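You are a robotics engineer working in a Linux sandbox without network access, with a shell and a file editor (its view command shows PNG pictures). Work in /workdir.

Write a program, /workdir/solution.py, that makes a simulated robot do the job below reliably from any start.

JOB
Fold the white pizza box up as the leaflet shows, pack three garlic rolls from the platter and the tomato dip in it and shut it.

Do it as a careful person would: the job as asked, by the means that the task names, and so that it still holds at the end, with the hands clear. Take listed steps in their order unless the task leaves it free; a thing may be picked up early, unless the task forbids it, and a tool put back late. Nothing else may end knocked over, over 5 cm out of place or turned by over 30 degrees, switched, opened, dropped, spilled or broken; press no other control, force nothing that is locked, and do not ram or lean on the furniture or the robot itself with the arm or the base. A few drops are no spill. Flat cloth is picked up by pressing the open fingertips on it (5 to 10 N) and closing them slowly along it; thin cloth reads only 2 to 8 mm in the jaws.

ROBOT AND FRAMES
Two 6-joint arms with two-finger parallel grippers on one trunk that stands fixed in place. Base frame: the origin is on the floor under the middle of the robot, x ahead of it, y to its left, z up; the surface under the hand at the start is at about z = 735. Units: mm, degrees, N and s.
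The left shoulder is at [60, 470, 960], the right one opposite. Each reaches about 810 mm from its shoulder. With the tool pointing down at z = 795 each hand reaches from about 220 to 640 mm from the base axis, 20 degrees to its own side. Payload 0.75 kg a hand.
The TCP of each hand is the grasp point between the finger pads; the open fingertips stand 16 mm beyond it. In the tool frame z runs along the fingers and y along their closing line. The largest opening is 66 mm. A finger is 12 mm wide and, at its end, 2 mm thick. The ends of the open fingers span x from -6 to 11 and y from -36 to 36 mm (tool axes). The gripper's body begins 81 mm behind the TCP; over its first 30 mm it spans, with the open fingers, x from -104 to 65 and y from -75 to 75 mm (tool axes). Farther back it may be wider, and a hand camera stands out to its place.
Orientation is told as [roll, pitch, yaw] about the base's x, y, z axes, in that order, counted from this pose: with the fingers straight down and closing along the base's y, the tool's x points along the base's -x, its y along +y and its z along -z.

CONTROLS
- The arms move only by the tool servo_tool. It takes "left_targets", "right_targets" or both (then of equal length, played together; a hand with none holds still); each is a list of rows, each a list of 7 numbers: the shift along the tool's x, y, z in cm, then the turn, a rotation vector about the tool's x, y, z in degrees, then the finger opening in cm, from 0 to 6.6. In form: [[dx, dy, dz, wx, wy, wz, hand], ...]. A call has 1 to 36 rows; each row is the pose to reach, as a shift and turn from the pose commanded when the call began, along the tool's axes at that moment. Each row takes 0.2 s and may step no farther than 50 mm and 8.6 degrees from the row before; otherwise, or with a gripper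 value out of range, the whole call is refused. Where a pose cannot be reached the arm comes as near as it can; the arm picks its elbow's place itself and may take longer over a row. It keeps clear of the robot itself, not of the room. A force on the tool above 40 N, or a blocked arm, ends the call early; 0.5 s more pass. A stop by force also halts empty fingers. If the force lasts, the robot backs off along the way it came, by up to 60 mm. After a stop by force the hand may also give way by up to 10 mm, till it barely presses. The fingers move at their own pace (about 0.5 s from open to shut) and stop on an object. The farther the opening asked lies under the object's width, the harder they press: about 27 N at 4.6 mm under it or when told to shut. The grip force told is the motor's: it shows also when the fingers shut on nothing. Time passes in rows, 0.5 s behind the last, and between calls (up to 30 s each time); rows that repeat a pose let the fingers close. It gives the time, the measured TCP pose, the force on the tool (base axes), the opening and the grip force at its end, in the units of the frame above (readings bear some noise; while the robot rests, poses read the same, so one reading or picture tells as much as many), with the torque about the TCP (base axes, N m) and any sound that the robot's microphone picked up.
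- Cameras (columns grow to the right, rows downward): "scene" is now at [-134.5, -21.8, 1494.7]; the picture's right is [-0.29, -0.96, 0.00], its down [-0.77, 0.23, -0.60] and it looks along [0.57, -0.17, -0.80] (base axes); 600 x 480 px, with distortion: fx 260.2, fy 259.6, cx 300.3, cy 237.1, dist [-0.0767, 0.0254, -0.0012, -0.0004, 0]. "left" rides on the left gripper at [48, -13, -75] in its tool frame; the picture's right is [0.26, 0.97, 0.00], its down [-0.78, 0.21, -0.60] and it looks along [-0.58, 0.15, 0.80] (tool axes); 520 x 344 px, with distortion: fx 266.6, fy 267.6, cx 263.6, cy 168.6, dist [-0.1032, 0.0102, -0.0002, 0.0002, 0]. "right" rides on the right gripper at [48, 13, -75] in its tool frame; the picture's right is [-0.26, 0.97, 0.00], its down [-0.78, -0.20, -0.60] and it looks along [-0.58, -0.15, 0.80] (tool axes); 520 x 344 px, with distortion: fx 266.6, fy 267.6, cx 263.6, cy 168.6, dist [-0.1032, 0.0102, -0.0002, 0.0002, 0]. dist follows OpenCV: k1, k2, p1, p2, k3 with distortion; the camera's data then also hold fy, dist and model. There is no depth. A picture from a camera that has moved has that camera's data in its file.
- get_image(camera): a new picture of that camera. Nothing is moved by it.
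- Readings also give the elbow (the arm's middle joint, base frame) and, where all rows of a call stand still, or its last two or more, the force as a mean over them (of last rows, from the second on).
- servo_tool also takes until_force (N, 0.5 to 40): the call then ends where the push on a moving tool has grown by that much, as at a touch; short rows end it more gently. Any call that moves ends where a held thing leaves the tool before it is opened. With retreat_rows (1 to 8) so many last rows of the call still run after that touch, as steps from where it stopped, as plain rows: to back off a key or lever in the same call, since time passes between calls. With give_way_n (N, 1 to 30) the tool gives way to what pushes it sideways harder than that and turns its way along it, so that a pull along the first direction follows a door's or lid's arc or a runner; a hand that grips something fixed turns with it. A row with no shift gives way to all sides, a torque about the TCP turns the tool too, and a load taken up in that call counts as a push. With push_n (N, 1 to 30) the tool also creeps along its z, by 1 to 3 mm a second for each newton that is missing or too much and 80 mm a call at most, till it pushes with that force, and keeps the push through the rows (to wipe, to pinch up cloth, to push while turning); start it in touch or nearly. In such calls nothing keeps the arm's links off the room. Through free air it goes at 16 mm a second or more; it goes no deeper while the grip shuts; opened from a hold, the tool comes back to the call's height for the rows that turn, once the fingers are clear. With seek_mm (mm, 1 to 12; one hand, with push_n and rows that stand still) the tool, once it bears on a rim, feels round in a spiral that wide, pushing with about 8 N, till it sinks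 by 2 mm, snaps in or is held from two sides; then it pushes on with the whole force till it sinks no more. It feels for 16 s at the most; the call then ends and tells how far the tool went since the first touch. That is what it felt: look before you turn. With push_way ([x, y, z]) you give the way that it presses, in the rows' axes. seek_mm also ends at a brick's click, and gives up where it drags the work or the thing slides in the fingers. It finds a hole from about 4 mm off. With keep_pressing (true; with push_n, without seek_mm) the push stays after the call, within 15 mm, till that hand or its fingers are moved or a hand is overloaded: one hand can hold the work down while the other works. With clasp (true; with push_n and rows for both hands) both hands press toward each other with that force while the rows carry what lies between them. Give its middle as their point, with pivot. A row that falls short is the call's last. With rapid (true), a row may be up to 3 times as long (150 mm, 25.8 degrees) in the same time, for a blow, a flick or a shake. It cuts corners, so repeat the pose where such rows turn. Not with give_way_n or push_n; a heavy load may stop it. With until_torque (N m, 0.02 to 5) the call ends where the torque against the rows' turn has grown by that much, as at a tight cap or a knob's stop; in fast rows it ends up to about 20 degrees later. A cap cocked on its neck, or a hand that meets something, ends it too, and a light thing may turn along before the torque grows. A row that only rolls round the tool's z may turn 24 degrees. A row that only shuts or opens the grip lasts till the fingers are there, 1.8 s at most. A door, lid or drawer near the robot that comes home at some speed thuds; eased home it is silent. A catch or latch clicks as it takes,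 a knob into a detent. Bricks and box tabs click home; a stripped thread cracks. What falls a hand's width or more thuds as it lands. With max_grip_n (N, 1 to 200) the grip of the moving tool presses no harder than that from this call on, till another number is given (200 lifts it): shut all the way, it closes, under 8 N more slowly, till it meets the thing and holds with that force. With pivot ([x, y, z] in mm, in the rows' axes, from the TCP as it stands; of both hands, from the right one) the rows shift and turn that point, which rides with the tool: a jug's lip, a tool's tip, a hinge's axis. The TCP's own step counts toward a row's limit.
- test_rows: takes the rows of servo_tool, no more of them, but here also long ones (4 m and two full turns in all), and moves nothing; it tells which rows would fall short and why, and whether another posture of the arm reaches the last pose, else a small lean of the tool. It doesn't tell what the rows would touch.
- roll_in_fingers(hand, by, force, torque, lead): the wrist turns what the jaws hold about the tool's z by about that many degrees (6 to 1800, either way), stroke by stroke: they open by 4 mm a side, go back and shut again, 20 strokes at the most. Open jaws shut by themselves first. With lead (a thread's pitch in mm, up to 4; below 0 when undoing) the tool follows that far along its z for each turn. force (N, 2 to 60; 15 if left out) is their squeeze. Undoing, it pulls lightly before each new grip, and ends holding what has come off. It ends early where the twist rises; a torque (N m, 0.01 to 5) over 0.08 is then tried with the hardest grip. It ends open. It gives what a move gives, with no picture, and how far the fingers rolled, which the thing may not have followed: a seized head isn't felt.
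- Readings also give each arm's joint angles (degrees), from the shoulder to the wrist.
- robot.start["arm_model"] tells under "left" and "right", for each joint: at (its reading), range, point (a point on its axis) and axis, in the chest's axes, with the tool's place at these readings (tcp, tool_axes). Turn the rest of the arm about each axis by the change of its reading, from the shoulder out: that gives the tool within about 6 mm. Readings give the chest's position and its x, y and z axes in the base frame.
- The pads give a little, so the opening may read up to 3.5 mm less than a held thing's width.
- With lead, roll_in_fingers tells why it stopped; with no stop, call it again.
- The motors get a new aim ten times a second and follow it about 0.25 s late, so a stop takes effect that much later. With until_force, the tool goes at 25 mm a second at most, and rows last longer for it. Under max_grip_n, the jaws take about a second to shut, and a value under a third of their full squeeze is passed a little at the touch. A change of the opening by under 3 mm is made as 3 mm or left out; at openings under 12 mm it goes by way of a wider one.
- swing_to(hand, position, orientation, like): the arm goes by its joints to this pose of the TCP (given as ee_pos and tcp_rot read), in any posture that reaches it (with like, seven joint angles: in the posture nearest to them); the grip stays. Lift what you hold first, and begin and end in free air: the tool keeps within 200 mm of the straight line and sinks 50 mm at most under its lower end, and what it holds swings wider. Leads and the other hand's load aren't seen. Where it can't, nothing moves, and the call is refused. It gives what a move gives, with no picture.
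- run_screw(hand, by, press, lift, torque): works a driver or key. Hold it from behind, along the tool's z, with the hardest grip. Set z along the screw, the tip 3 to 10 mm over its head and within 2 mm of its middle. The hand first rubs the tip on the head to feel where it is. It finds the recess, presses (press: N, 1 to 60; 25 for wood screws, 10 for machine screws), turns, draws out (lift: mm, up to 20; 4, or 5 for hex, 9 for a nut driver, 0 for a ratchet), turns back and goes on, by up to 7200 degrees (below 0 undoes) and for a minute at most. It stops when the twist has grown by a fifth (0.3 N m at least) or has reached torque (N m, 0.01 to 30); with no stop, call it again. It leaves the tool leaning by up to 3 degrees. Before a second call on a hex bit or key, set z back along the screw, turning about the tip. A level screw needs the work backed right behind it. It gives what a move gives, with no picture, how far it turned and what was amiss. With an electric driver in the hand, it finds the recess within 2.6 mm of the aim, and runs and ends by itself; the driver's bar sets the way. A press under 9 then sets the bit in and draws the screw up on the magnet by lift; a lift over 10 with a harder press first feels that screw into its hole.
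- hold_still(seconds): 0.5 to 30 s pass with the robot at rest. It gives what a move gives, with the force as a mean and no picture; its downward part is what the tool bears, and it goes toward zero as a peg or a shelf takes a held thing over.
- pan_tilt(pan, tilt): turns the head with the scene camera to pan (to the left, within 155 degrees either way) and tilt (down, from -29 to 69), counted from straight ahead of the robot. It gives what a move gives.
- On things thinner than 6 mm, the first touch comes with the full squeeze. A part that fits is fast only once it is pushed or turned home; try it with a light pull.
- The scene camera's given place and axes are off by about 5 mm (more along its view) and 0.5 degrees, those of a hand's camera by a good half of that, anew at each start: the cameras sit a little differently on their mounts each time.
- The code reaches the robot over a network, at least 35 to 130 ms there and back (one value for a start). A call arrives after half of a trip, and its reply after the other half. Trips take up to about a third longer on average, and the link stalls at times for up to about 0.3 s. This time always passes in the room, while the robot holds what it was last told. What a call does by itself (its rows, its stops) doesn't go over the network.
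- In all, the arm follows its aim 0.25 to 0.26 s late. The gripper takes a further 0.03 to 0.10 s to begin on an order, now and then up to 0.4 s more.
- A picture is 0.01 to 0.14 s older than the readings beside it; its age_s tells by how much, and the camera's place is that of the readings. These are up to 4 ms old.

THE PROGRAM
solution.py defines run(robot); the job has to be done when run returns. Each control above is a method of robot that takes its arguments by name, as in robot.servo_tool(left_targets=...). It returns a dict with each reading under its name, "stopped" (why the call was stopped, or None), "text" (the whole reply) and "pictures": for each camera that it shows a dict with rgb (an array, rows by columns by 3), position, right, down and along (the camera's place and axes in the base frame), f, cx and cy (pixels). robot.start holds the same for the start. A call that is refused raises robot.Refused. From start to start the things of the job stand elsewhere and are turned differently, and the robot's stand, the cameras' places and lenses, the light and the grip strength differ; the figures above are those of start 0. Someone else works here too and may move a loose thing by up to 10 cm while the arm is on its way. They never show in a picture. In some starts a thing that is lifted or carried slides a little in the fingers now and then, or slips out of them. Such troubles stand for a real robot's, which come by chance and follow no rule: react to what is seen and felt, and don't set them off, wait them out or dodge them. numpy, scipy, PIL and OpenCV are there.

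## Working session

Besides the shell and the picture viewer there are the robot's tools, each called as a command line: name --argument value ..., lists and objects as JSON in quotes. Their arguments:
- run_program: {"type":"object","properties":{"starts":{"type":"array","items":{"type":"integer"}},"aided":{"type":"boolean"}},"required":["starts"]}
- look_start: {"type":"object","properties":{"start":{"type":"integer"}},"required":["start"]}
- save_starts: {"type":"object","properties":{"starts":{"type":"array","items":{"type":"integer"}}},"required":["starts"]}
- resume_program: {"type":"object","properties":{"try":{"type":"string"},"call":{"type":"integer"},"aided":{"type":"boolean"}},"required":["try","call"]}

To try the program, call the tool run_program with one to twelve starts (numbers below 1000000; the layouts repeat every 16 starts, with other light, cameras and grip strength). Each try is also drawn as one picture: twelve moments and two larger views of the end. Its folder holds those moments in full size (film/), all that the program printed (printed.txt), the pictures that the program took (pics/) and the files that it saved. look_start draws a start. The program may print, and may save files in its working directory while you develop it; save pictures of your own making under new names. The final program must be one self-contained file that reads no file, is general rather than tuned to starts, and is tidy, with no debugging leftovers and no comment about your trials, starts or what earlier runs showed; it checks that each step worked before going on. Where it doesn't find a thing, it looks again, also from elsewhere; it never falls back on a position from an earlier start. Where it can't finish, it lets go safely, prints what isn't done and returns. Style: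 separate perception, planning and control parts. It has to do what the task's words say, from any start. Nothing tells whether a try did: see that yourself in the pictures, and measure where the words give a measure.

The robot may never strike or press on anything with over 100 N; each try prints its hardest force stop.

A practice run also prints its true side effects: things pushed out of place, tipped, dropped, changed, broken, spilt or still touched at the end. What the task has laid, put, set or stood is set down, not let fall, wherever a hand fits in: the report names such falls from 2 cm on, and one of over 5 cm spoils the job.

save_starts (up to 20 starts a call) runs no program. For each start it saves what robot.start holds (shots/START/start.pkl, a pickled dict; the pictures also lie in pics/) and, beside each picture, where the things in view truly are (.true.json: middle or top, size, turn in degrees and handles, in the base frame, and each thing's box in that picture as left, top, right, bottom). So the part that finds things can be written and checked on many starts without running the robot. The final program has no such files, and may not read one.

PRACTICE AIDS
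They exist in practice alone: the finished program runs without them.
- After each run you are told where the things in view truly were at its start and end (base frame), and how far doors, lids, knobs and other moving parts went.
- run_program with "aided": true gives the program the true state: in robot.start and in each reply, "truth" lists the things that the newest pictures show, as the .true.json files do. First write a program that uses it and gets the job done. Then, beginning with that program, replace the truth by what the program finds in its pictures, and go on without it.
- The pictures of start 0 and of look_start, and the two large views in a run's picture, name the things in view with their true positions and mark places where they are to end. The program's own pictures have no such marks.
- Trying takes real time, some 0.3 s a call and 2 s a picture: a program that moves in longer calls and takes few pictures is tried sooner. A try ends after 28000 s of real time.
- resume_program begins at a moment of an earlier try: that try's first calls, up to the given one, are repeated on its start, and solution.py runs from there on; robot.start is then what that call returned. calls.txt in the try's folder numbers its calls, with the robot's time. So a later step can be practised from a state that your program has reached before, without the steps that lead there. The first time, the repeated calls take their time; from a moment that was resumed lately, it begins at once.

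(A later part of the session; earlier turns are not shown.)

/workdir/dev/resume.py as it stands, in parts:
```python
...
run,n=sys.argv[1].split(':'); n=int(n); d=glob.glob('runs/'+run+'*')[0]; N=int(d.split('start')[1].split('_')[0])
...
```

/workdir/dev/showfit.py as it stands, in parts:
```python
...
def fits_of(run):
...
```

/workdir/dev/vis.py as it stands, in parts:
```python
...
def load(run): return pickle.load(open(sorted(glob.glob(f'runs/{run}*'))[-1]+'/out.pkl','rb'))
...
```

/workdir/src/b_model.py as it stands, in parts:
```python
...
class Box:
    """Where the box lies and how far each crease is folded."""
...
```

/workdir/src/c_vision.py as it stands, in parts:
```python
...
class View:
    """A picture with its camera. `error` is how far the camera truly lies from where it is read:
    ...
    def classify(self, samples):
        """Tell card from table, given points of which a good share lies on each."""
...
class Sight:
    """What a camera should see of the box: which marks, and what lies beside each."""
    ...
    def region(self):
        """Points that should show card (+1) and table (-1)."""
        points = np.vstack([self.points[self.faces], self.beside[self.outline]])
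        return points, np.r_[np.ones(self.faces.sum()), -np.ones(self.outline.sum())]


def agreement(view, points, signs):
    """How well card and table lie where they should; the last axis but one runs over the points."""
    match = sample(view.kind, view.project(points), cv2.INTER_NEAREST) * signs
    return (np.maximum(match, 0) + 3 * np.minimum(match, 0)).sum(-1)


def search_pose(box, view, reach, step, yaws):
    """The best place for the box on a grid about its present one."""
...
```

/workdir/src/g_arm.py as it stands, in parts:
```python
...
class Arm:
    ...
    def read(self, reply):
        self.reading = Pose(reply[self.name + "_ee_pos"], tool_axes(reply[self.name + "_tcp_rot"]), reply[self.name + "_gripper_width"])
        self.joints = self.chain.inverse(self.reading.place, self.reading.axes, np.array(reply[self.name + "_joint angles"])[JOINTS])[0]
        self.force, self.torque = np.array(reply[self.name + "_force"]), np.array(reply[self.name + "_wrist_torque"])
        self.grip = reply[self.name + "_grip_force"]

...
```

```bash
cd /workdir && cat src/c_vision.py
```

```text
# ----------------------------------------------------------------------------------------------
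# Perception: pictures, and the box model fitted to them
# ----------------------------------------------------------------------------------------------

class View:
    """A picture with its camera. `error` is how far the camera truly lies from where it is read:
    a shift, and a turn about `pivot`."""

    def __init__(self, picture, pivot=None, error=None):
        self.rgb = np.asarray(picture["rgb"], np.float32)
        self.place = np.array(picture["position"], float)
        self.axes = np.array([picture["right"], picture["down"], picture["along"]], float).T
        self.focal = vec(picture["f"], picture.get("fy", picture["f"]))
        self.centre = vec(picture["cx"], picture["cy"])
        self.dist = np.array(picture.get("dist", [0] * 5), float)
        self.pivot = self.place if pivot is None else pivot
        self.error = np.zeros(6) if error is None else np.array(error, float)

    def camera(self, error=None):
        error = self.error if error is None else error
        rotation = turn(error[3:])
        return self.pivot + error[:3] + rotation @ (self.place - self.pivot), rotation @ self.axes

    def project(self, points, error=None):
        place, axes = self.camera(error)
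        q = (points - place) @ axes
        depth = np.maximum(q[..., 2], 1.0)
        x, y = q[..., 0] / depth, q[..., 1] / depth
        k1, k2, p1, p2, k3 = self.dist
        r2 = np.minimum(x * x + y * y, 2.5)
        gain = 1 + r2 * (k1 + r2 * (k2 + r2 * k3))
        bent = np.stack([x * gain + 2 * p1 * x * y + p2 * (r2 + 2 * x * x),
                         y * gain + p1 * (r2 + 2 * y * y) + 2 * p2 * x * y], -1)
        return np.where(q[..., 2:] > 1.0, bent * self.focal + self.centre, -1000.0)

    def rays(self, pixels):
        matrix = np.array([[self.focal[0], 0, self.centre[0]], [0, self.focal[1], self.centre[1]], [0, 0, 1]])
        flat = cv2.undistortPoints(np.asarray(pixels, float).reshape(-1, 1, 2), matrix, self.dist).reshape(-1, 2)
        return np.c_[flat, np.ones(len(flat))] @ self.camera()[1].T

    def at_height(self, pixels, height):
        place, rays = self.camera()[0], self.rays(pixels)
        return place + rays * ((height - place[2]) / np.minimum(rays[:, 2], -1e-3))[:, None]

    def holds(self, pixels, margin=2):
        size = vec(self.rgb.shape[1], self.rgb.shape[0]) - 1
        return ((pixels >= margin) & (pixels <= size - margin)).all(-1)

    def classify(self, samples):
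        """Tell card from table, given points of which a good share lies on each."""
        smooth = cv2.GaussianBlur(self.rgb, (0, 0), 0.8)
        pixels = self.project(samples)
        colours = sample(smooth, pixels[self.holds(pixels)])
        if len(colours) < 30:
            colours = smooth[::4, ::4].reshape(-1, 3)
        whiteness = colours[:, 2] - 0.5 * colours[:, 0]
        card = np.median(colours[whiteness >= 0.85 * np.percentile(whiteness, 97)], axis=0)
        self.balanced = self.rgb / card
        smooth = smooth / card
        self.grey = self.balanced.mean(2)
        self.white = 2 * self.balanced[..., 2] - self.balanced[..., 0]
        level = smooth.mean(2)
        warmth = (smooth[..., 0] - smooth[..., 2]) / (level + 0.05)
        self.kind = np.where(warmth > 0.2, -1.0, np.where(level > 0.58, 1.0, 0.0)).astype(np.float32)
        robot = cv2.morphologyEx((self.kind == 0).astype(np.uint8), cv2.MORPH_OPEN, np.ones((7, 7), np.uint8))
        self.robot = cv2.dilate(robot, np.ones((5, 5), np.uint8)).astype(np.float32)


def sample(image, pixels, mode=cv2.INTER_LINEAR):
    """Values of an image at an array of pixels; zero outside."""
    shape = pixels.shape[:-1]
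    flat = pixels.reshape(-1, 2).astype(np.float32)
    padded = np.vstack([flat, np.zeros((-len(flat) % 1024 or 1024, 2), np.float32)]).reshape(-1, 1024, 2)
    values = cv2.remap(image, padded, None, mode)
    return values.reshape(-1, *image.shape[2:])[:len(flat)].reshape(*shape, *image.shape[2:])


class Marks:
    """Points on the flat blank: along its edges, along its dark lines, and on its faces."""
    EDGE, CREASE, SLOT, FACE = range(4)

    def __init__(self):
        self.names = list(PANELS)
        rows = []
        for index, panel in enumerate(PANELS.values()):
            for a, b in zip(panel.outline, np.roll(panel.outline, -1, 0)):
                own_crease = panel.parent and abs((np.r_[(a + b) / 2, 0] - panel.hinge) @ panel.out) < 0.1
                rows += self.line(index, self.CREASE if own_crease else self.EDGE, a, b)
            low, high = panel.outline.min(0), panel.outline.max(0)
            contour = panel.outline.astype(np.float32)
            rows += [(index, self.FACE, x, y, 1, 0) for x in np.arange(low[0] + 4, high[0], 11)
                     for y in np.arange(low[1] + 4, high[1], 11) if cv2.pointPolygonTest(contour, (x, y), True) > 3]
        for s in (-1, 1):
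            rows += self.line(0, self.SLOT, vec(s * 27, 75), vec(s * 63, 75)) * 2
        rows = np.array(rows)
        self.panel, self.sort = rows[:, 0].astype(int), rows[:, 1].astype(int)
        self.point, self.along = np.c_[rows[:, 2:4], np.full(len(rows), CARD / 2)], np.c_[rows[:, 4:], np.zeros(len(rows))]

    @staticmethod
    def line(index, sort, a, b):
        length = np.linalg.norm(b - a)
        count = int((length - 2) // 4)
        return [(index, sort, *(a + (b - a) * (i + 1) / (count + 1)), *((b - a) / length)) for i in range(count)]

    def placed(self, box, chosen, lift=0.0):
        """The chosen marks in the base frame, `lift` off the middle of the card, and their panels' axes."""
        frames = box.frames()
        rotations = np.array([frames[name][0] for name in self.names])[self.panel[chosen]]
        shifts = np.array([frames[name][1] for name in self.names])[self.panel[chosen]]
        flat = self.point[chosen] + np.multiply.outer(lift, UP)
        return np.einsum("nij,nj->ni", rotations, flat) + shifts, rotations


MARKS = Marks()
HULLS = {name: cv2.convexHull(panel.outline.astype(np.float32))[:, 0].astype(float) for name, panel in PANELS.items()}


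def first_hit(box, eye, points):
    """How far along the rays from `eye` to `points` the box is met (1 at the point; inf for a miss)."""
    nearest = np.full(len(points), np.inf)
    for name, (rotation, shift) in box.frames().items():
        start, rays = (eye - shift) @ rotation, (points - eye) @ rotation
        height = CARD if start[2] > CARD / 2 else 0.0
        t = (height - start[2]) / np.where(np.abs(rays[:, 2]) < 1e-6, 1e-6, rays[:, 2])
        hit = start[:2] + t[:, None] * rays[:, :2]
        sides = np.roll(HULLS[name], -1, 0) - HULLS[name]
        offsets = hit[:, None] - HULLS[name]
        inside = (sides[:, 0] * offsets[..., 1] - sides[:, 1] * offsets[..., 0] >= 0).all(1)
        nearest = np.where(inside & (t > 0), np.minimum(nearest, t), nearest)
    return nearest


class Sight:
    """What a camera should see of the box: which marks, and what lies beside each."""

    def __init__(self, box, view):
        eye = view.camera()[0]
        everything = np.arange(len(MARKS.sort))
        points, rotations = MARKS.placed(box, everything)
        rays = points - eye
        reach = np.linalg.norm(rays, axis=1)
        facing = -(rotations[:, :, 2] * rays).sum(1) / reach
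        self.lift = np.sign(facing) * CARD / 2
        points = points + rotations[:, :, 2] * self.lift[:, None]
        along = np.einsum("nij,nj->ni", rotations, MARKS.along)
        across = np.cross(rays, along)
        across /= np.linalg.norm(across, axis=1)[:, None] + 1e-9
        across *= np.sign((across * np.cross(along, rotations[:, :, 2])).sum(1))[:, None]
        seen = (first_hit(box, eye, points) > 1 - 4 / reach) & (np.abs(facing) > 0.1)
        lines = MARKS.sort != MARKS.FACE
        self.beside = points + across * (6 + reach[:, None] * 0.008)
        clear = np.isinf(first_hit(box, eye, self.beside)) & np.isinf(first_hit(box, eye, points + across * 3.5))
        flat = np.array([abs(box.angles[name]) < 12 for name in MARKS.names])[MARKS.panel]
        self.points = points
        self.faces = seen & ~lines
        self.outline = seen & clear & lines & (MARKS.sort != MARKS.SLOT)
        self.dark = seen & ((MARKS.sort == MARKS.SLOT) | (MARKS.sort == MARKS.CREASE) & flat & (self.lift > 0) & ~clear)
        self.rim = seen & ~clear & (MARKS.sort == MARKS.EDGE) & (first_hit(box, eye, points + across * 3.5) > 1 + 14 / reach)

    def region(self):
        """Points that should show card (+1) and table (-1)."""
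        points = np.vstack([self.points[self.faces], self.beside[self.outline]])
        return points, np.r_[np.ones(self.faces.sum()), -np.ones(self.outline.sum())]


def agreement(view, points, signs):
    """How well card and table lie where they should; the last axis but one runs over the points."""
    match = sample(view.kind, view.project(points), cv2.INTER_NEAREST) * signs
    return (np.maximum(match, 0) + 3 * np.minimum(match, 0)).sum(-1)


def search_pose(box, view, reach, step, yaws):
    """The best place for the box on a grid about its present one."""
    points, signs = Sight(box, view).region()
    thin = slice(None, None, max(1, len(points) // 450))
    local, signs = box.local(points[thin]), signs[thin]
    line = np.arange(-reach, reach + 0.1, step)
    shifts = np.stack(np.meshgrid(line, line, [0.0]), -1).reshape(-1, 3)
    best = -np.inf, box
    for yaw in yaws:
        turned = Box(box.x, box.y, box.yaw + yaw, box.angles)
        scores = agreement(view, turned.world(local) + shifts[:, None], signs) - 0.02 * np.linalg.norm(shifts, axis=1) - 0.05 * abs(yaw)
        i = scores.argmax()
        if scores[i] > best[0]:
            best = scores[i], Box(box.x + shifts[i, 0], box.y + shifts[i, 1], turned.yaw, box.angles)
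    return best[1]


def edge_profiles(box, view, span):
    """Look across each visible line mark. Gives the marks, their pixels, normals, offsets and responses."""
    sight = Sight(box, view)
    chosen = np.flatnonzero(sight.outline | sight.dark | sight.rim)
    points, rotations = MARKS.placed(box, chosen, sight.lift[chosen])
    pixels = view.project(points)
    along = view.project(points + np.einsum("nij,nj->ni", rotations, MARKS.along[chosen])) - pixels
    normals = along[:, ::-1] * (1, -1) / (np.linalg.norm(along, axis=1)[:, None] + 1e-9)
    normals *= np.sign((normals * (view.project(sight.beside[chosen]) - pixels)).sum(1))[:, None]
    keep = view.holds(pixels, 5) & (sample(view.robot, pixels) == 0)
    chosen, pixels, normals = chosen[keep], pixels[keep], normals[keep]
    pad = 8
    offsets = np.arange(-2 * span - pad, 2 * span + pad + 1) / 2
    across = pixels[:, None] + offsets[:, None] * normals[:, None]
    tangent = normals[:, None, ::-1] * (1, -1)
    white, grey = (sum(sample(image, across + k * tangent) for k in (-1, 0, 1)) / 3 for image in (view.white, view.grey))

    def shifted(profile, by):
        return profile[:, pad + by:profile.shape[1] - pad + by]

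    def step(profile):
        return sum(shifted(profile, -k) - shifted(profile, k) for k in (1, 2, 3)) / 3

    line = np.minimum(shifted(grey, -pad), shifted(grey, pad)) - (shifted(grey, -1) + shifted(grey, 0) + shifted(grey, 1)) / 3
    strong = MARKS.sort[chosen] == MARKS.SLOT
    responses = np.where(sight.outline[chosen, None], step(white) / 0.25,
                         np.where(sight.dark[chosen, None], line / np.where(strong, 0.2, 0.06)[:, None], np.abs(step(grey)) / 0.12))
    usable = view.holds(across) & (sample(view.robot, across) == 0)
    responses = responses * (shifted(usable, -pad // 2) & shifted(usable, pad // 2))
    weights = np.where(sight.outline[chosen] | strong, 1.0, 0.5)
    return chosen, sight.lift[chosen], pixels, normals, offsets[pad:-pad], responses, weights


class Fit:
    """The box and the camera's error, fitted to the edges in a view. `doubt` is the covariance of the values
    expected: x, y and yaw of the box, then the six of the camera; `creases` gives the spread of loose angles."""

    def __init__(self, box, view, doubt, creases=None, start=None, spans=(8, 5, 3, 2, 2)):
        creases = creases or {}
        self.view, self.names = view, list(creases)
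        self.base = start or box
        prior = np.r_[box.x, box.y, box.yaw, view.error, [box.angles[name] for name in creases]]
        state = np.r_[self.base.x, self.base.y, self.base.yaw, view.error, [self.base.angles[name] for name in creases]]
        stiffness = np.linalg.inv(block_diag(doubt, np.diag(np.square(list(creases.values())))))
        normal, self.count, self.share = stiffness, 0, 0.0
        for span in spans:
            view.error = state[3:9]
            chosen, lift, pixels, normals, offsets, responses, weights = edge_profiles(self.boxed(state), view, span)
            if len(chosen) < 10:
                break
            peak = (responses * (1 - 0.3 * (offsets / span) ** 2)).argmax(1).clip(1, len(offsets) - 2)
            a, b, c = (responses[np.arange(len(peak)), peak + k] for k in (-1, 0, 1))
            found = (b > 0.4) & (b >= a) & (b >= c)
            gaps = offsets[peak] + 0.25 * (a - c) / np.minimum(a - 2 * b + c, -1e-6) * found

            def offset_at(values):
                moved = view.project(MARKS.placed(self.boxed(values), chosen, lift)[0], values[3:9])
                return ((moved - pixels) * normals).sum(1)

            slopes = np.array([offset_at(state + 0.05 * e) / 0.05 for e in np.eye(len(state))]).T
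            change = np.zeros(len(state))
            for scale in np.geomspace(span, max(span / 6, 0.5), 5):
                misses = gaps - slopes @ change
                w = found * weights * np.minimum(b, 1) / (1 + (misses / scale) ** 2) ** 2 / (2 + span)
                normal = slopes.T @ (slopes * w[:, None]) + stiffness
                change = np.linalg.solve(normal, slopes.T @ (w * gaps) + stiffness @ (prior - state))
            state = state + change
            good = found & (np.abs(gaps - slopes @ change) < 1.2) & (weights == 1)
            self.count, self.share = int(good.sum()), good.sum() / max((weights == 1).sum(), 1)
        view.error = state[3:9]
        self.box, self.error, self.change = self.boxed(state), state[3:9], (state - prior)[:9]
        self.covariance = np.linalg.inv(normal)

    def boxed(self, state):
        return Box(*state[:3], {**self.base.angles, **dict(zip(self.names, state[9:]))})


def support(box, view, span=2):
    """How much of a view speaks for the box as given: edges found where they should be, less those missing."""
    chosen, _, _, _, offsets, responses, weights = edge_profiles(box, view, span)
    if not len(chosen):
        return -np.inf
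    best = (np.minimum(responses, 1) * (1 - 0.3 * (offsets / span) ** 2)).max(1)
    points, signs = Sight(box, view).region()
    return (weights * (best - 0.3)).sum() + 0.5 * np.minimum(sample(view.kind, view.project(points), cv2.INTER_NEAREST) * signs, 0).sum()


def search_angle(box, view, name, spread):
    """The box with one crease at the angle that the view speaks for most."""
    expected, best = box.angles[name], (-np.inf, box)
    for angle in np.arange(max(expected - 3 * spread, -60 if name.endswith(" ear") else 0), min(expected + 3 * spread, 115), 3.0):
        trial = box.but({name: angle})
        score = support(trial, view, 4) - ((angle - expected) / spread) ** 2
        best = max(best, (score, trial), key=lambda pair: pair[0])
    return best[1]


def finger_outline(opening):
    """Points round the ends of the open fingers (tool frame), with the outline's direction at each."""
    points, directions = [], []
    for f in (-1, 1):
        y = f * opening / 2
        for start, way in (((-1.3, y, 15), (-2, 0, -13)), ((-0.4, y, 15.6), (7.8, 0, 0)), ((8.5, y + f * 2.5, 14.6), (4.6, f * 7.2, -20))):
            points += [vec(*start) + t * vec(*way) for t in np.linspace(0, 1, 12)]
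            directions += [unit(way)] * 12
    return np.array(points), np.array(directions)


def camera_shift(view, hand):
    """How far a hand camera sits from its given place (tool axes), from its own fingers; and how clear they are."""
    points, directions = finger_outline(hand.opening)
    points, directions = points @ hand.axes.T + hand.place, directions @ hand.axes.T
    pixels = view.project(points)
    normals = (view.project(points + 0.1 * directions) - pixels)[:, ::-1] * (1, -1)
    normals /= np.linalg.norm(normals, axis=1)[:, None]
    image = np.log(cv2.GaussianBlur(view.rgb.mean(2), (0, 0), 0.8) + 25)
    best = np.zeros(3)
    for reach, step in ((9.1, 0.7), (1.0, 0.2)):
        line = np.arange(-reach, reach + 0.01, step)
        shifts = best + np.stack(np.meshgrid(line, line, line), -1).reshape(-1, 3)
        moved = view.project(points - (shifts @ hand.axes.T)[:, None])
        contrast = np.tanh(2 * np.abs(sample(image, moved + normals) - sample(image, moved - normals))).mean(1)
        index = (contrast - 0.0004 * (shifts ** 2).sum(1)).argmax()
        best = shifts[index]
    return best, contrast[index]


def table_grid(centre, reach, step=12):
    line = np.arange(-reach, reach + 1, step)
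    return np.stack(np.meshgrid(centre[0] + line, centre[1] + line, [TABLE]), -1).reshape(-1, 3)
```

```bash
cd /workdir && cat > dev/lg.sh <<'E'
# sh dev/lg.sh RUN[_startN] [sed-range] : compact log
f=runs/$1/log.txt; [ -f $f ] || f=$(ls runs/$1*/log.txt | head -1)
grep -v "held thing" $f | sed -e 's/ T \[[^]]*\]//' -e 's/  */ /g' -e 's/\[ /[/g' | sed -n "${2:-1,\$}p" | cut -c1-${3:-170}
E
cat dev/showfit.py dev/vis.py; sh dev/lg.sh 042_start1 | tail -45
```

```text
# showfit.py RUN n1,n2,.. [scale] [cols]: fits with found (green) / missed (red) outline marks
exec(open('dev/vis.py').read())
def fits_of(run):
    d=sorted(glob.glob(f'runs/{run}*'))[-1]; log=pickle.load(open(d+'/out.pkl','rb')); F=pickle.load(open(d+'/fits.pkl','rb')); out=[]
    n=F['first']; pics={}
    for name,k,r,st in log:
        if name not in('start','test_rows'): n+=1
        for c,p in (r.get('pictures') or {}).items(): pics[n,c]=p
    for f in F['fits']:
        c=[(key,p) for key,p in pics.items() if key[0]<=f[0] and np.allclose(p['position'],f[1])]
        if c: out.append((f,c[-1][0][1],c[-1][1]))
    return out
def shown(f,cam,pic,s,box=None,err=None):
    v=View(pic,f[3],f[5] if err is None else err); b=box or Box(*f[7]); v.classify(Sight(b,v).points)
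    im=draw(v,None,s,'%d %s %d %.2f'%(f[0],cam,f[8],f[9]))
    ch,lift,px,nm,off,resp,w=edge_profiles(b,v,2)
    for p,r,ww in zip(px,resp,w):
        good=r[2:-2].max()>0.4; u=((p+.5)*s-.5)*16
        cv2.circle(im,(int(u[0]),int(u[1])),18,((0,200,0) if good else (255,0,0)) if ww==1 else ((0,120,255) if good else (255,200,0)),-1,cv2.LINE_AA,4)
    return im
if __name__=='__main__':
    ims=[]; s=float(sys.argv[1]); cols=int(sys.argv[2])
    for a in sys.argv[3:]:
        run,ns=a.split(':'); ns=eval(ns+',')
        ims+=[shown(f,c,p,s) for f,c,p in fits_of(run) if f[0] in ns]
    sheet(ims,cols)
import sys,pickle,json,glob,time
for f in sorted(glob.glob("src/*.py"))+["dev/harness.py"]: exec(compile(open(f).read(),f,"exec"))
from PIL import Image
def load(run): return pickle.load(open(sorted(glob.glob(f'runs/{run}*'))[-1]+'/out.pkl','rb'))
def draw(view,box,s=1.5,txt='',crop=None,flip=False):
    im=(255*(view.rgb/255)**.75).astype(np.uint8); im=cv2.resize(im,None,fx=s,fy=s,interpolation=cv2.INTER_CUBIC)
    if box is not None:
        S=Sight(box,view); uv=(view.project(S.points)+.5)*s-.5
        for m,c in((S.outline,(255,0,0)),(S.dark,(0,200,0)),(S.rim,(0,80,255))):
            for u,v in uv[m]:
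                if abs(u)<5000 and abs(v)<5000: cv2.circle(im,(int(u*16),int(v*16)),14,c,-1,cv2.LINE_AA,4)
    if crop: im=np.ascontiguousarray(im[int(crop[1]*s):int(crop[3]*s),int(crop[0]*s):int(crop[2]*s)])
    if flip: im=np.ascontiguousarray(im[::-1,::-1])
    cv2.putText(im,txt,(3,14),0,.5,(255,255,0)); return im
def sheet(ims,n,name='tmp/a.jpg'):
    H=max(i.shape[0] for i in ims); W=max(i.shape[1] for i in ims); ims=[np.pad(i,((0,H-i.shape[0]),(0,W-i.shape[1]),(0,0))) for i in ims]
    while len(ims)%n: ims.append(ims[0]*0)
    Image.fromarray(np.vstack([np.hstack(ims[i:i+n]) for i in range(0,len(ims),n)])).save(name,quality=88)
454 862s up tip [-4 -30 222] F [-3 -5 0] g 66/0 | (391,201,0) L=12 P=46
459 873s inspect fit 91 0.48 d(-3,6,-0) !T=88 !I=92 | (391,201,0) B=34 P~44
## 7 pack the rolls and the dip n=459 t=873
461 877s inspect fit 92 0.53 d(-4,6,-0) !T=88 !I=92 | (391,201,0) B=34
464 884s pinch tip [-86 18 24] F [-1 0 4] g 2/33 | (392,200,-1) B=34
465 890s carried tip [-84 12 23] F [-2 0 6] g 2/33 | (415,-24,-91) B=34
468 896s inspect fit 34 0.33 REJECTED d(5,4,1) !T=88 !I=92 | (415,-24,-91) B=34
470 898s inspect fit 48 0.47 d(2,3,-0) !T=88 !I=92 | (415,-24,-91) B~34
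473 905s over box fit 66 0.50 d(2,4,-0) !T=88 !I=92 | (415,-24,-91) B=34
474 905s inside [] outside [3, 1] tip [-397 -105 198] F [1 3 -1] g 66/0 | (415,-24,-91) B=34
477 909s food [376. -310. 747.] moved 1 tip [290 -32 129] F [-1 0 1] g 66/0 | (415,-24,-91) B=34
479 911s food [377. -309. 747.] moved 1 tip [289 -33 65] F [0 1 1] g 66/0 | (415,-24,-91) B=34
483 918s grip tip [288 -34 14] F [0 -1 1] g 39/1 | (415,-24,-91) B=34
486 922s over slot fit 49 0.69 d(2,4,-0) !T=88 !I=92 | (415,-24,-91) B=34
489 927s down tip [28 -29 5] F [3 -1 2] g 40/5 | (415,-24,-91) B=34
492 931s over box fit 71 0.55 d(2,4,1) !T=88 !I=92 | (414,-25,-92) B=33
493 931s inside [[30.0, -28.0]] outside [2, 1] tip [-397 -112 198] F [-1 1 -2] g 66/0 | (414,-25,-92) B=33
496 936s food [352. -386. 747.] moved 1 tip [368 -51 126] F [0 1 2] g 66/0 | (414,-25,-92) B=33
498 937s food [353. -387. 747.] moved 1 tip [362 -52 61] F [0 0 2] g 66/0 | (414,-25,-92) B=33
502 944s grip tip [362 -52 16] F [-1 -1 2] g 41/4 | (414,-25,-92) B=33
506 950s over slot fit 121 0.65 d(2,5,1) !T=88 !I=92 | (414,-25,-92) B=33
509 956s down tip [-37 32 10] F [4 -3 2] g 41/4 | (415,-25,-92) B=33
512 960s over box fit 81 0.60 d(-1,3,1) !T=88 !I=92 | (419,-25,-93) B=33
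513 960s inside [[-34.0, 30.0], [30.0, -28.0]] outside [1, 1] tip [-395 -124 199] F [1 1 0] g 66/0 | (419,-25,-93) B=33
516 965s food [330. -464. 747.] moved 3 tip [442 -62 128] F [0 1 2] g 66/0 | (419,-25,-93) B=33
518 967s food [331. -463. 747.] moved 1 tip [441 -66 61] F [0 0 1] g 66/0 | (419,-25,-93) B=33
522 974s grip tip [443 -68 16] F [0 1 1] g 40/4 | (419,-25,-93) B=33
525 980s over slot fit 35 0.56 d(-1,4,1) !T=88 !I=92 | (419,-25,-93) B=33
528 985s down tip [-34 -31 8] F [1 -1 2] g 40/5 | (419,-25,-93) B=33
531 990s over box fit 79 0.55 d(-1,3,1) !T=88 !I=92 | (419,-25,-93) B=33
532 990s inside [[-26.0, -34.0], [-36.0, 30.0], [30.0, -28.0]] outside [0, 1] tip [-395 -124 199] F [0 0 0] g 66/0 | (419,-25,-93) B=33
535 994s food [398. -232. 747.] moved 3 tip [205 -9 128] F [0 1 2] g 66/0 | (419,-25,-93) B=33
537 996s food [400. -232. 747.] moved 2 tip [207 -12 62] F [-1 0 1] g 66/0 | (419,-25,-93) B=33
540 1002s grip tip [208 -11 16] F [0 -1 3] g 41/4 | (419,-25,-93) B=33
543 1007s over slot fit 62 0.56 d(0,3,1) !T=88 !I=92 | (419,-25,-93) B=33
546 1012s down tip [25 23 8] F [2 -3 3] g 41/4 | (421,-26,-92) B=33
549 1017s over box fit 82 0.62 d(-0,5,0) !T=88 !I=92 | (422,-28,-92) B=33
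550 1017s inside [[-26.0, -34.0], [-36.0, 30.0], [32.0, -26.0], [27.0, 23.0]] outside [0, 0] tip [-400 -120 199] F [0 0 -1] g 66/0 | (422,-28,-92) B=33
## 8 shut the lid n=551 t=1021
553 1024s inspect fit 36 0.33 REJECTED d(-0,5,0) !T=88 !I=92 | (422,-28,-92) B=33 P~44 Wf~100 Wn=100
555 1026s inspect fit 43 0.41 REJECTED d(-0,5,0) !T=88 !I=92 | (422,-28,-92) B=33 P~44 Wf~100 Wn=100
557 1030s find fit 79 0.48 d(-162,10,-0) !T=88 | (422,-28,-92) B=33 P=44 Wf=100 Wn=100
559 1033s inspect fit 2 0.03 REJECTED d(-162,10,-0) | (422,-28,-92) B=33 P=44 Wf=100 Wn=100
561 1036s inspect fit 33 0.24 REJECTED d(-162,10,-0) !T=88 | (422,-28,-92) B=33 P=44 Wf=100 Wn=100
565 1041s FAILED shut the lid: the box is not seen where and as it should be tip [-97 -89 211] F [0 0 -1] g 66/0 | (422,-28,-92) F~90 T=95 I~85 B=33 P=44 Sf~90 Eff~90 Ebf
```

```bash
cd /workdir && python3 dev/showfit.py 1 3 042_start4:2,4,10 042_start1:459,468,553
```

```text
(no output)
```

View /workdir/tmp/a.jpg

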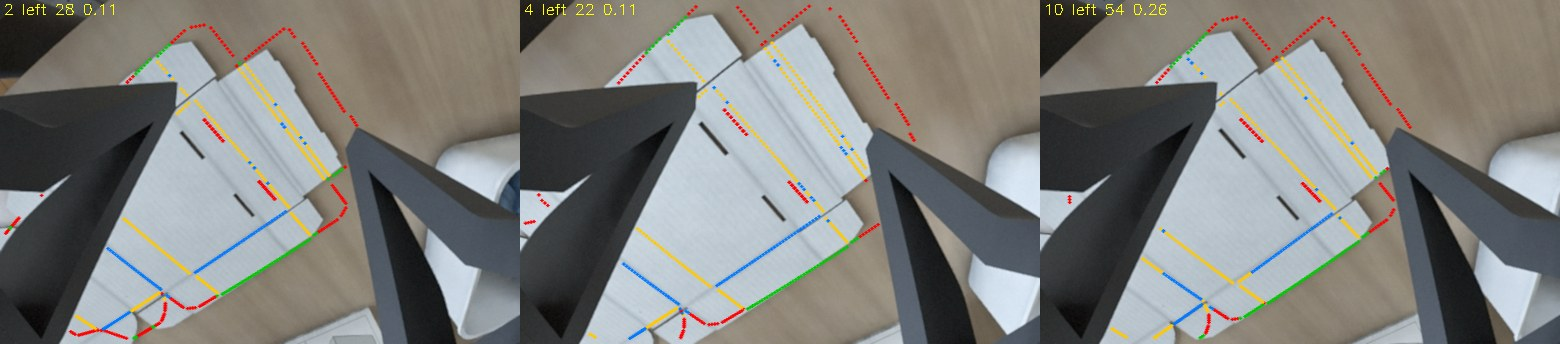

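```bash
cd /workdir && python3 - <<'E'
import re
for f in ['dev/vis.py','dev/showfit.py','dev/mont.py','dev/resume.py']:
    s=open(f).read(); print(f, re.findall(r"glob\.glob\(f?'runs/[^)]*\)\)?\[?-?1?\]?",s))
E
cat dev/mont.py dev/resume.py
```

```text
dev/vis.py ["glob.glob(f'runs/{run}*'))[-1]"]
dev/showfit.py ["glob.glob(f'runs/{run}*'))[-1]"]
dev/mont.py ["glob.glob('runs/'+sys.argv[1]+'*'))[-1]"]
dev/resume.py ["glob.glob('runs/'+run+'*')["]
import sys,glob,numpy as np
from PIL import Image
# mont.py run cam [crop x0,y0,x1,y1] [scale] [cols] [slice]
d=sorted(glob.glob('runs/'+sys.argv[1]+'*'))[-1]; cam=sys.argv[2]
crop=eval(sys.argv[3]) if len(sys.argv)>3 else None; s=float(sys.argv[4]) if len(sys.argv)>4 else 1; n=int(sys.argv[5]) if len(sys.argv)>5 else 3
f=sorted(glob.glob(d+'/film/*.png')) if cam=='film' else sorted(glob.glob(d+f'/pics/*_{cam}.png'))
if len(sys.argv)>6: f=eval('f['+sys.argv[6]+']') if ':' in sys.argv[6] else [f[i] for i in eval(sys.argv[6]+',')]
ims=[]
for x in f:
    im=Image.open(x).convert('RGB')
    if 'left' in x or 'right' in x: im=im.rotate(180)
    if crop: im=im.crop(crop)
    im=im.resize((int(im.width*s),int(im.height*s)),Image.LANCZOS); a=np.array(im); a=(255*(a/255)**0.75).astype(np.uint8)
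    import cv2; cv2.putText(a,x.split('/')[-1][:-4],(3,12),0,.45,(255,255,0)); ims.append(a)
while len(ims)%n: ims.append(ims[0]*0)
Image.fromarray(np.vstack([np.hstack(ims[i:i+n]) for i in range(0,len(ims),n)])).save('tmp/a.jpg',quality=88)
import sys,glob,pickle,json,numpy as np
run,n=sys.argv[1].split(':'); n=int(n); d=glob.glob('runs/'+run+'*')[0]; N=int(d.split('start')[1].split('_')[0])
F=pickle.load(open(d+'/fits.pkl','rb'))
if 'snaps' in F: R=F['snaps'][n]
else:
    f=[f for f in F['fits'] if f[0]<=n and f[10]][-1]; st=F['state'].copy(); st[:3]=f[7][:3]
    R=dict(state=st.tolist(),doubt=F['doubt'].tolist(),angles={k:float(v) for k,v in f[7][3].items()})
R['n']=n; R['model']=json.loads(json.dumps(pickle.load(open(f'shots/{N%16}/start.pkl','rb'))['arm_model'],default=lambda a:a.tolist()))
print('RESUME=',repr(R))
```

```bash
cd /workdir && python3 - <<'E'
s=open('dev/vis.py').read()
s=s.replace("def load(run): return pickle.load(open(sorted(glob.glob(f'runs/{run}*'))[-1]+'/out.pkl','rb'))",
"def rundir(run): return (glob.glob('runs/'+run.replace('.','_start')) or sorted(glob.glob(f'runs/{run}*')))[-1]\ndef load(run): return pickle.load(open(rundir(run)+'/out.pkl','rb'))")
open('dev/vis.py','w').write(s)
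s=open('dev/showfit.py').read().replace("sorted(glob.glob(f'runs/{run}*'))[-1]","rundir(run)"); open('dev/showfit.py','w').write(s)
s=open('dev/mont.py').read().replace("sorted(glob.glob('runs/'+sys.argv[1]+'*'))[-1]","(glob.glob('runs/'+sys.argv[1].replace('.','_start')) or sorted(glob.glob('runs/'+sys.argv[1]+'*')))[-1]"); open('dev/mont.py','w').write(s)
s=open('dev/resume.py').read().replace("glob.glob('runs/'+run+'*')[0]","(glob.glob('runs/'+run.replace('.','_start')) or glob.glob('runs/'+run+'*'))[0]"); open('dev/resume.py','w').write(s)
E
cat > dev/lg.sh <<'E'
# sh dev/lg.sh RUN[.START] [sed-range] [width] : compact log
f=runs/$(echo $1 | sed 's/\./_start/')/log.txt; [ -f $f ] || f=$(ls runs/$1*/log.txt | head -1)
grep -v "held thing" $f | sed -e 's/ T \[[^]]*\]//' -e 's/  */ /g' -e 's/\[ /[/g' | sed -n "${2:-1,\$}p" | cut -c1-${3:-170}
E
cat > tmp/d1.py <<'E'
exec(open('dev/showfit.py').read().split("if __name__")[0])
for f,c,p in fits_of('042.4'):
    v=View(p,f[3],f[4]); b=Box(*f[6]); v.classify(Sight(b,v).points)
    print(f[0],c,np.round(f[4],1),np.round(f[5],1),np.round(f[6][:3]),np.round(f[7][:3]))
    for reach in (24,36,48,72):
        s=search_pose(b,v,reach,reach/6,np.linspace(-reach/4,reach/4,7)); print('   ',reach,round(s.x),round(s.y),round(s.yaw,1),agreement(v,*Sight(s,v).region()))
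E
python3 tmp/d1.py; sh dev/lg.sh 042.1 1,8;  sh dev/lg.sh 042.6 1,8; sh dev/lg.sh 042.10 1,8
```

```text
0 scene [0. 0. 0. 0. 0. 0.] [ 1.   0.2 -3.1 -0.2  0.2 -0. ] [408. 168.   2.] [406. 166.   2.]
    24 408 168 2.0 1300.0
    36 408 174 2.0 1296.0
    48 408 168 2.0 1300.0
    72 408 168 2.0 1300.0
2 left [ 2.9 -3.  -3.7 -0.  -0.  -0. ] [ 6.2 -7.6 -6.  -1.1 -0.5 -1.4] [406. 166.   2.] [403. 169.   2.]
    24 402 150 4.2 688.0
    36 406 154 5.2 678.0
    48 406 150 2.2 664.0
    72 406 166 8.2 615.0
4 left [ 2.9 -3.  -3.7 -0.  -0.  -0. ] [ 3.8 -8.  -3.9 -1.3 -0.1 -0.8] [406. 166.   2.] [402. 171.   4.]
    24 406 154 4.2 644.0
    36 400 154 2.2 610.0
    48 406 158 6.2 628.0
    72 406 154 2.2 605.0
6 left [ 1.  -4.  -3.7 -0.1 -0.  -0. ] [ 3.  -7.6 -0.  -0.9 -0.7 -0.5] [406. 166.   2.] [405. 172.   4.]
    24 398 150 0.2 772.0
    36 400 154 -0.8 736.0
    48 398 150 2.2 718.0
    72 394 154 2.2 736.0
8 scene [ 1.   0.2 -3.1 -0.2  0.2 -0. ] [ 1.   0.2 -3.2 -0.2  0.2 -0. ] [406. 166.   2.] [406. 165.   2.]
    24 406 166 2.2 1316.0
    36 406 166 2.2 1316.0
    48 406 166 2.2 1316.0
    72 406 166 2.2 1316.0
10 left [ 2.8 -3.  -3.8 -0.  -0.  -0. ] [ 7.  -6.5 -4.1 -0.7 -1.  -3.2] [406. 165.   2.] [405. 169.   3.]
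    24 406 153 4.3 658.0
    36 406 153 5.3 653.0
    48 406 157 6.3 632.0
    72 406 153 2.3 619.0
12 left [-0.  -4.1 -3.7 -0.1  0.  -0. ] [ 2.4 -9.  -1.3 -1.5 -0.8 -0.1] [406. 165.   2.] [404. 167.   3.]
    24 394 153 0.3 706.0
    36 394 153 -0.7 697.0
    48 398 157 2.3 701.0
    72 394 153 2.3 698.0
## 0 find the blank n=0 t=0
 0 0s scene fit 295 0.89 d(6,3,-1) | (381,103,41) 
 2 3s inspect fit 151 0.85 d(0,4,-0) | (381,103,41) 
 4 6s inspect fit 153 0.79 d(-0,5,-0) | (381,103,41) 
 7 12s inspect fit 158 0.92 d(-2,4,-0) | (381,103,41) 
 9 14s inspect fit 153 0.87 d(-3,4,-0) | (381,103,41) 
## 1 slide it within reach n=9 t=14
 12 23s dragged tip [10 46 4] F [-9 -7 25] g 39/0 | (391,152,22) 
## 0 find the blank n=0 t=0
 0 0s scene fit 321 0.89 d(6,-8,-0) | (467,313,-1) 
 2 4s inspect fit 48 0.18 REJECTED d(6,-8,-0) | (467,313,-1) 
 4 6s inspect fit 85 0.34 REJECTED d(6,-8,-0) | (467,313,-1) 
 6 8s inspect fit 157 0.67 d(7,-4,1) | (467,313,-1) 
 8 11s inspect fit 93 0.62 d(5,-5,-0) | (467,313,-1) 
 11 15s inspect fit 21 0.12 REJECTED d(5,-5,-0) | (467,313,-1) 
 14 17s inspect fit 23 0.13 REJECTED d(5,-7,-0) | (467,313,-1) 
## 0 find the blank n=0 t=0
 0 0s scene fit 225 0.91 d(-5,5,-0) | (342,153,32) 
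 2 4s inspect fit 156 0.85 d(-0,3,-0) | (342,153,32) 
 4 6s inspect fit 152 0.86 d(1,2,-0) | (342,153,32) 
 7 12s inspect fit 114 0.69 d(-2,2,-0) | (342,153,32) 
 9 14s inspect fit 166 0.91 d(-3,1,-0) | (342,153,32) 
## 1 slide it within reach n=9 t=14
 12 22s dragged tip [13 31 5] F [-15 5 27] g 41/1 | (375,159,21) 
```

```bash
cd /workdir && sed -n '/def fit/,$p' old/src_041/e_track.py; cat src/g_arm.py
```

```text
    def fit(self, view, creases, start):
        noise = np.diag(np.r_[0.01, 0.01, 0.01, self.VIEW_SPREAD] ** 2)
        doubt = view.slopes @ self.doubt @ view.slopes.T + noise
        error = view.error.copy()
        fit = Fit(self.box, view, doubt, {}, start, (12, 8, 5, 3)) if not creases else None
        if creases:
            steady = Fit(start, view, doubt, creases, start, (12, 8, 5))
            start = steady.box.but(self.angles)
            for name, spread in creases.items():
                start = search_angle(start, view, name, spread) if spread > 4 else start
            view.error = error
        else:
            start = fit.box
        view.error = error
        fit = Fit(self.box, view, doubt, creases, start, (8, 5, 3, 2, 2))
        fit.noise = noise
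        view.error = error
        return fit

    def take(self, view, fit):
        """Take a fit in if it is good."""
        self.last = view, fit
        if fit.count < 25 or fit.share < 0.45:
            return False
        self.update(view.slopes, fit.noise, fit.change, fit.covariance[:9, :9])
        self.angles = dict(fit.box.angles)
        view.error = fit.error
        return True

    def look(self, camera, creases=None, reach=0, picture=None):
        """Bring the estimate up to date with a picture. `creases` names the angles in doubt, with their spread."""
        view, box = self.view(camera, picture), self.box
        view.classify(Sight(box, view).points)
        start = search_pose(box, view, reach, reach / 6, np.linspace(-reach / 4, reach / 4, 7)) if reach else box
        return self.take(view, self.fit(view, creases or {}, start))

    def find(self, picture=None):
        """Search the table for the box with the scene camera, about where it was last known."""
        view, box = self.view("scene", picture), self.box
        view.classify(table_grid((box.x, box.y), 220))
        coarse = search_pose(box, view, 160, 16, range(-48, 49, 6))
        start = search_pose(coarse, view, 16, 4, range(-6, 7, 2))
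        known = self.state.copy(), self.doubt.copy()
        self.expect(start, 60, 20)
        if self.take(view, self.fit(view, {}, start)):
            return True
        self.state, self.doubt = known
        return False


# ----------------------------------------------------------------------------------------------
# Control: the soft arms
# ----------------------------------------------------------------------------------------------

JOINTS = [0, 1, 3, 4, 5, 6]
COMPLIANCE = vec(0.5, 0.2, 0.35, 0.8, 0.7, 3.0)      # degrees that each joint gives to a newton metre
SAG = vec(0.0, 1.85, 1.8, 3.5, 3.5, 0.0)             # degrees that it sinks for a metre of lever
LAG = vec(0.27, 0.68, 0.5, 0.22, 0.26, 0.3)          # degrees that friction keeps it behind its aim


class Chain:
    """The kinematics of one arm."""

    def __init__(self, model, chest):
        self.zero, self.range = np.array(model["at"])[JOINTS], np.array(model["range"])[JOINTS]
        self.points = np.array(model["point"])[JOINTS] + chest
        self.axes = np.array([unit(axis) for axis in np.array(model["axis"])[JOINTS]])
        self.tcp = np.array(model["tcp"]) + chest
        self.tool = Rotation.from_matrix(np.array(model["tool_axes"]).T).as_matrix()
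        self.shoulder = self.points[1]

    def forward(self, joints):
        """The tool's place and axes, and a point on each joint's axis with that axis."""
        rotation, shift, points, axes = np.eye(3), np.zeros(3), [], []
        for point, axis, angle in zip(self.points, self.axes, joints - self.zero):
            points.append(rotation @ point + shift)
            axes.append(rotation @ axis)
            step = turn(axis * angle)
            shift, rotation = shift + rotation @ (point - step @ point), rotation @ step
        return rotation @ self.tcp + shift, rotation @ self.tool, np.array(points), np.array(axes)

    def jacobian(self, joints):
        place, axes, points, directions = self.forward(joints)
        return place, axes, np.r_[np.cross(directions, place - points).T, directions.T]

    def inverse(self, place, axes, joints, margin=0.0):
        """The joint angles near `joints` for a pose, and by how much they miss it. Out of reach, the tool leans."""
        weights = vec(1, 1, 1, 40, 40, 40)
        low, high = self.range[:, 0] + margin * vec(1, 1, 4, 1, 1, 1), self.range[:, 1] - margin
        for _ in range(50):
            now, now_axes, jacobian = self.jacobian(joints)
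            miss = np.r_[place - now, np.radians(turn_of(axes @ now_axes.T))] * weights
            jacobian = jacobian * weights[:, None]
            for _ in range(2):
                change = np.linalg.solve(jacobian.T @ jacobian + 20 * np.eye(6), jacobian.T @ miss)
                jacobian = jacobian * ~((joints <= low) & (change < 0) | (joints >= high) & (change > 0))
            change *= min(1.0, 0.25 / max(np.abs(change).max(), 1e-9))
            before, joints = joints, np.clip(joints + np.degrees(change), low, high)
            if np.abs(joints - before).max() < 0.003:
                break
        return joints, np.linalg.norm(miss)

    def give(self, joints, force, torque=(0, 0, 0)):
        """How far the joints stand from their aim under their own weight and a load on the tool."""
        _, _, jacobian = self.jacobian(joints)
        return SAG * (jacobian[:3].T @ -UP) / 1000 + COMPLIANCE * (jacobian.T @ np.r_[np.asarray(force) / 1000, torque])


class Arm:
    """One arm: its readings, how far its hand truly lies from them, and the aim that it was last given."""

    def __init__(self, name, start):
        self.name = name
        self.chain = Chain(start["arm_model"][name], np.array(start["chest position"]))
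        self.offsets, self.shift = np.zeros(6), np.zeros(3)
        self.lag = np.zeros(6)
        self.read(start)
        self.recover_aim(self.reading.opening, False)

    def read(self, reply):
        self.reading = Pose(reply[self.name + "_ee_pos"], tool_axes(reply[self.name + "_tcp_rot"]), reply[self.name + "_gripper_width"])
        self.joints = self.chain.inverse(self.reading.place, self.reading.axes, np.array(reply[self.name + "_joint angles"])[JOINTS])[0]
        self.force, self.torque = np.array(reply[self.name + "_force"]), np.array(reply[self.name + "_wrist_torque"])
        self.grip = reply[self.name + "_grip_force"]

    @property
    def pose(self):
        """Where the hand truly is."""
        return self.pose_at(self.joints, self.reading.opening)

    def pose_at(self, joints, opening, force=(0, 0, 0)):
        place, axes, _, _ = self.chain.forward(joints + self.offsets)
        return Pose(place + self.shift, axes, opening, force)

    def joints_for(self, pose, near=None):
        joints, miss = self.chain.inverse(pose.place - self.shift, pose.axes, (self.joints if near is None else near) + self.offsets, 3.0)
        return joints - self.offsets, miss

    def calibrate(self, offsets, shift):
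        joints = self.joints_for(self.goal)[0]
        self.offsets, self.shift = offsets.copy(), shift.copy()
        self.goal = self.pose_at(joints, self.goal.opening, self.goal.force)

    def aims(self, path):
        """The poses to command so that the soft arm passes through `path`."""
        joints, aims = self.joints_for(self.goal)[0], []
        for pose in path:
            before, joints = joints, self.joints_for(pose, joints)[0]
            if pose.force[2] > -8:
                self.lag = np.clip(self.lag + 5 * (joints - before), -LAG, LAG)
            place, axes, _, _ = self.chain.forward(joints - self.chain.give(joints, -pose.force) + self.lag + self.trim)
            aims.append(Pose(place, axes, pose.opening))
        return aims

    def rows(self, aims):
        start = self.aim
        return [[*map(float, start.axes.T @ (aim.place - start.place) / 10), *map(float, turn_of(start.axes.T @ aim.axes)),
                 float(np.clip(aim.opening, 0, WIDE)) / 10] for aim in aims]

    def recover_aim(self, opening, let_go):
        """After a call that ended off its last row: reckon the aim from the readings."""
        joints = self.joints if let_go else self.joints - self.chain.give(self.joints, self.force, self.torque) + self.lag
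        self.trim = np.zeros(6)
        self.aim = Pose(*self.chain.forward(joints)[:2], opening)
        self.goal = self.pose.but(opening=opening)

    def miss(self):
        """How far the fingertips stand from their goal."""
        return self.goal.tip() - self.pose.tip()

    def anchor(self):
        """In free air: go on from where the hand has got to, and take what it has missed into the coming aims."""
        aimed = self.chain.inverse(self.aim.place, self.aim.axes, self.joints)[0]
        self.trim = np.clip(aimed - self.joints + self.chain.give(self.joints, np.zeros(3)) - self.lag, -2.5, 2.5)
        self.goal = self.pose.but(opening=self.goal.opening)


class Motion:
    """Plays paths of true poses on the robot."""

    def __init__(self, robot, start):
        self.robot = robot
        self.arms = {name: Arm(name, start) for name in HANDS}
        self.stopped, self.clicks = None, 0

    def take(self, reply):
        for arm in self.arms.values():
            arm.read(reply)
        self.stopped = reply["stopped"]
        self.clicks += "".join(re.findall("heard: (.*)", reply["text"])).count("click")

    def play(self, step=30.0, swing=6.5, hold=0, left=None, right=None, carrying=False, **options):
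        """Move one hand or both through their poses. Gives whether they got through."""
        paths = {}
        for name, poses in (("left", left), ("right", right)):
            if poses:
                paths[name] = []
                for a, b in zip([self.arms[name].goal, *poses], poses):
                    count = a.steps_to(b, step, swing)
                    paths[name] += [a.towards(b, (i + 1) / count) for i in range(count)]
                paths[name] += [poses[-1]] * hold
        while paths:
            plans = {name: self.eased(self.arms[name], path) for name, path in paths.items()}
            length = min(max(map(len, plans.values())), 36)
            parts = {name: (plan + plan[-1:] * length)[:length] for name, plan in plans.items()}
            reply = self.robot.servo_tool(**{name + "_targets": self.arms[name].rows([aim for _, aim in part])
                                             for name, part in parts.items()}, **options)
            self.take(reply)
            stop = self.stopped or ""
            for name, part in parts.items():
                self.arms[name].goal, self.arms[name].aim = part[-1]
            if stop or "out of reach" in reply["text"]:
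                self.recover(parts, "measured one" in stop)
                if carrying or "left the tool" not in stop:
                    self.stopped = stop or "out of reach"
                    return False
                length = min(int(re.search(r"row (\d+)", stop + " row 36").group(1)), length)
                plans = {name: plan + plan[-1:] * (length + 1 - len(plan)) for name, plan in plans.items()}
            paths = {name: [pose for pose, _ in plan[length:]] for name, plan in plans.items() if plan[length:]}
        return True

    def recover(self, moved, let_go):
        """After a stop. If the robot has dropped its aims, a hand that was at rest gets its own again."""
        for name, arm in self.arms.items():
            goal = arm.goal
            if name in moved or let_go:
                arm.recover_aim(arm.aim.opening, let_go)
            if name not in moved and let_go:
                plan = self.eased(arm, [goal])
                self.take(self.robot.servo_tool(**{name + "_targets": arm.rows([aim for _, aim in plan])}))
                arm.goal, arm.aim = plan[-1]

    @staticmethod
    def eased(arm, path):
        """Pairs of pose and aim, with further rows wherever the aims lie too far apart."""
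        plan, last = [], arm.aim
        for pose, aim in zip(path, arm.aims(path)):
            count = last.steps_to(aim, 48, 8.3)
            plan += [(pose, last.towards(aim, (i + 1) / count)) for i in range(count)]
            last = aim
        return plan

    def move(self, arm, poses, **options):
        return self.play(**{arm.name: poses}, **options)

    def insist(self, arm, poses, **options):
        """As `move`, for a way out of touch: after a stop, go on to the last pose."""
        return any(self.move(arm, part, **options) for part in (poses, poses[-1:], poses[-1:]))

    def settle(self, arm, pose, within=1.5, tries=3):
        """Go to a pose in free air, and correct till the fingertips stand there."""
        for _ in range(tries):
            arm.anchor()
            if np.linalg.norm(pose.tip() - arm.pose.tip()) < within:
                break
            if not self.move(arm, [pose], step=15):
                return False
        return True
```

```bash
cd /workdir && sh dev/lg.sh 042.6 | tail -22 | cut -c1-110; python3 dev/showfit.py 1 3 042.1:459,468,473,553,555,557,525,543,461
```

```text
486 920s inspect fit 39 0.44 REJECTED d(-0,-7,-2) !I=92 | (418,-10,-90) B=32
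488 922s inspect fit 57 0.54 d(-0,-7,-2) !I=92 | (418,-10,-90) B=32
489 926s over box tip [298 -97 219] F [-1 1 0] g 66/0 | (418,-10,-90) B=32
490 926s inside [] outside [3, 1] tip [-387 -99 203] F [1 2 -1] g 66/0 | (418,-10,-90) B=32
493 931s food [656. -240. 747.] moved 10 tip [243 231 126] F [-1 1 1] g 66/0 | (418,-10,-90) B~32
495 932s food [649. -237. 747.] moved 8 tip [232 239 62] F [0 1 1] g 66/0 | (418,-10,-90) B~32
499 940s grip tip [224 233 19] F [2 -2 2] g 42/4 | (418,-10,-90) B=32
503 945s over slot fit 138 0.63 d(6,-3,1) !I=92 | (418,-10,-90) B=32
506 950s down tip [31 -25 8] F [0 0 3] g 42/4 | (420,-14,-91) B=32
509 954s over box fit 66 0.50 d(1,4,4) !I=92 | (421,-17,-91) B=32
510 954s inside [[47.0, -30.0]] outside [2, 1] tip [-393 -111 203] F [0 1 -1] g 66/0 | (421,-17,-91) B=32
513 959s food [564. -242. 747.] moved 5 tip [232 147 123] F [-1 0 1] g 66/0 | (421,-17,-91) B=32
515 960s food [559. -239. 747.] moved 6 tip [221 144 59] F [0 0 1] g 66/0 | (421,-17,-91) B=32
518 966s grip tip [217 140 15] F [0 0 3] g 41/5 | (421,-17,-91) B=32
522 971s over slot fit 148 0.68 d(2,-0,2) !I=92 | (421,-17,-91) B=32
525 977s down tip [-32 28 8] F [0 0 1] g 41/5 | (421,-17,-91) B=32
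531 987s inspect fit 28 0.21 REJECTED d(-2,-0,2) !I=92 | (425,-17,-91) B=31
533 989s inspect fit 47 0.42 REJECTED d(-2,-0,2) !I=92 | (425,-17,-91) B=31
535 993s find fit 159 0.62 d(6,-1,1) | (425,-17,-91) B=31
537 996s inspect fit 39 0.29 REJECTED d(6,-1,1) !I=92 | (425,-17,-91) B=31
539 999s inspect fit 3 0.04 REJECTED d(6,-1,1) !I=92 | (425,-17,-91) B=31
543 1004s FAILED pack the rolls and the dip: the box is not seen where and as it should be tip [-93 79 233] F 
```

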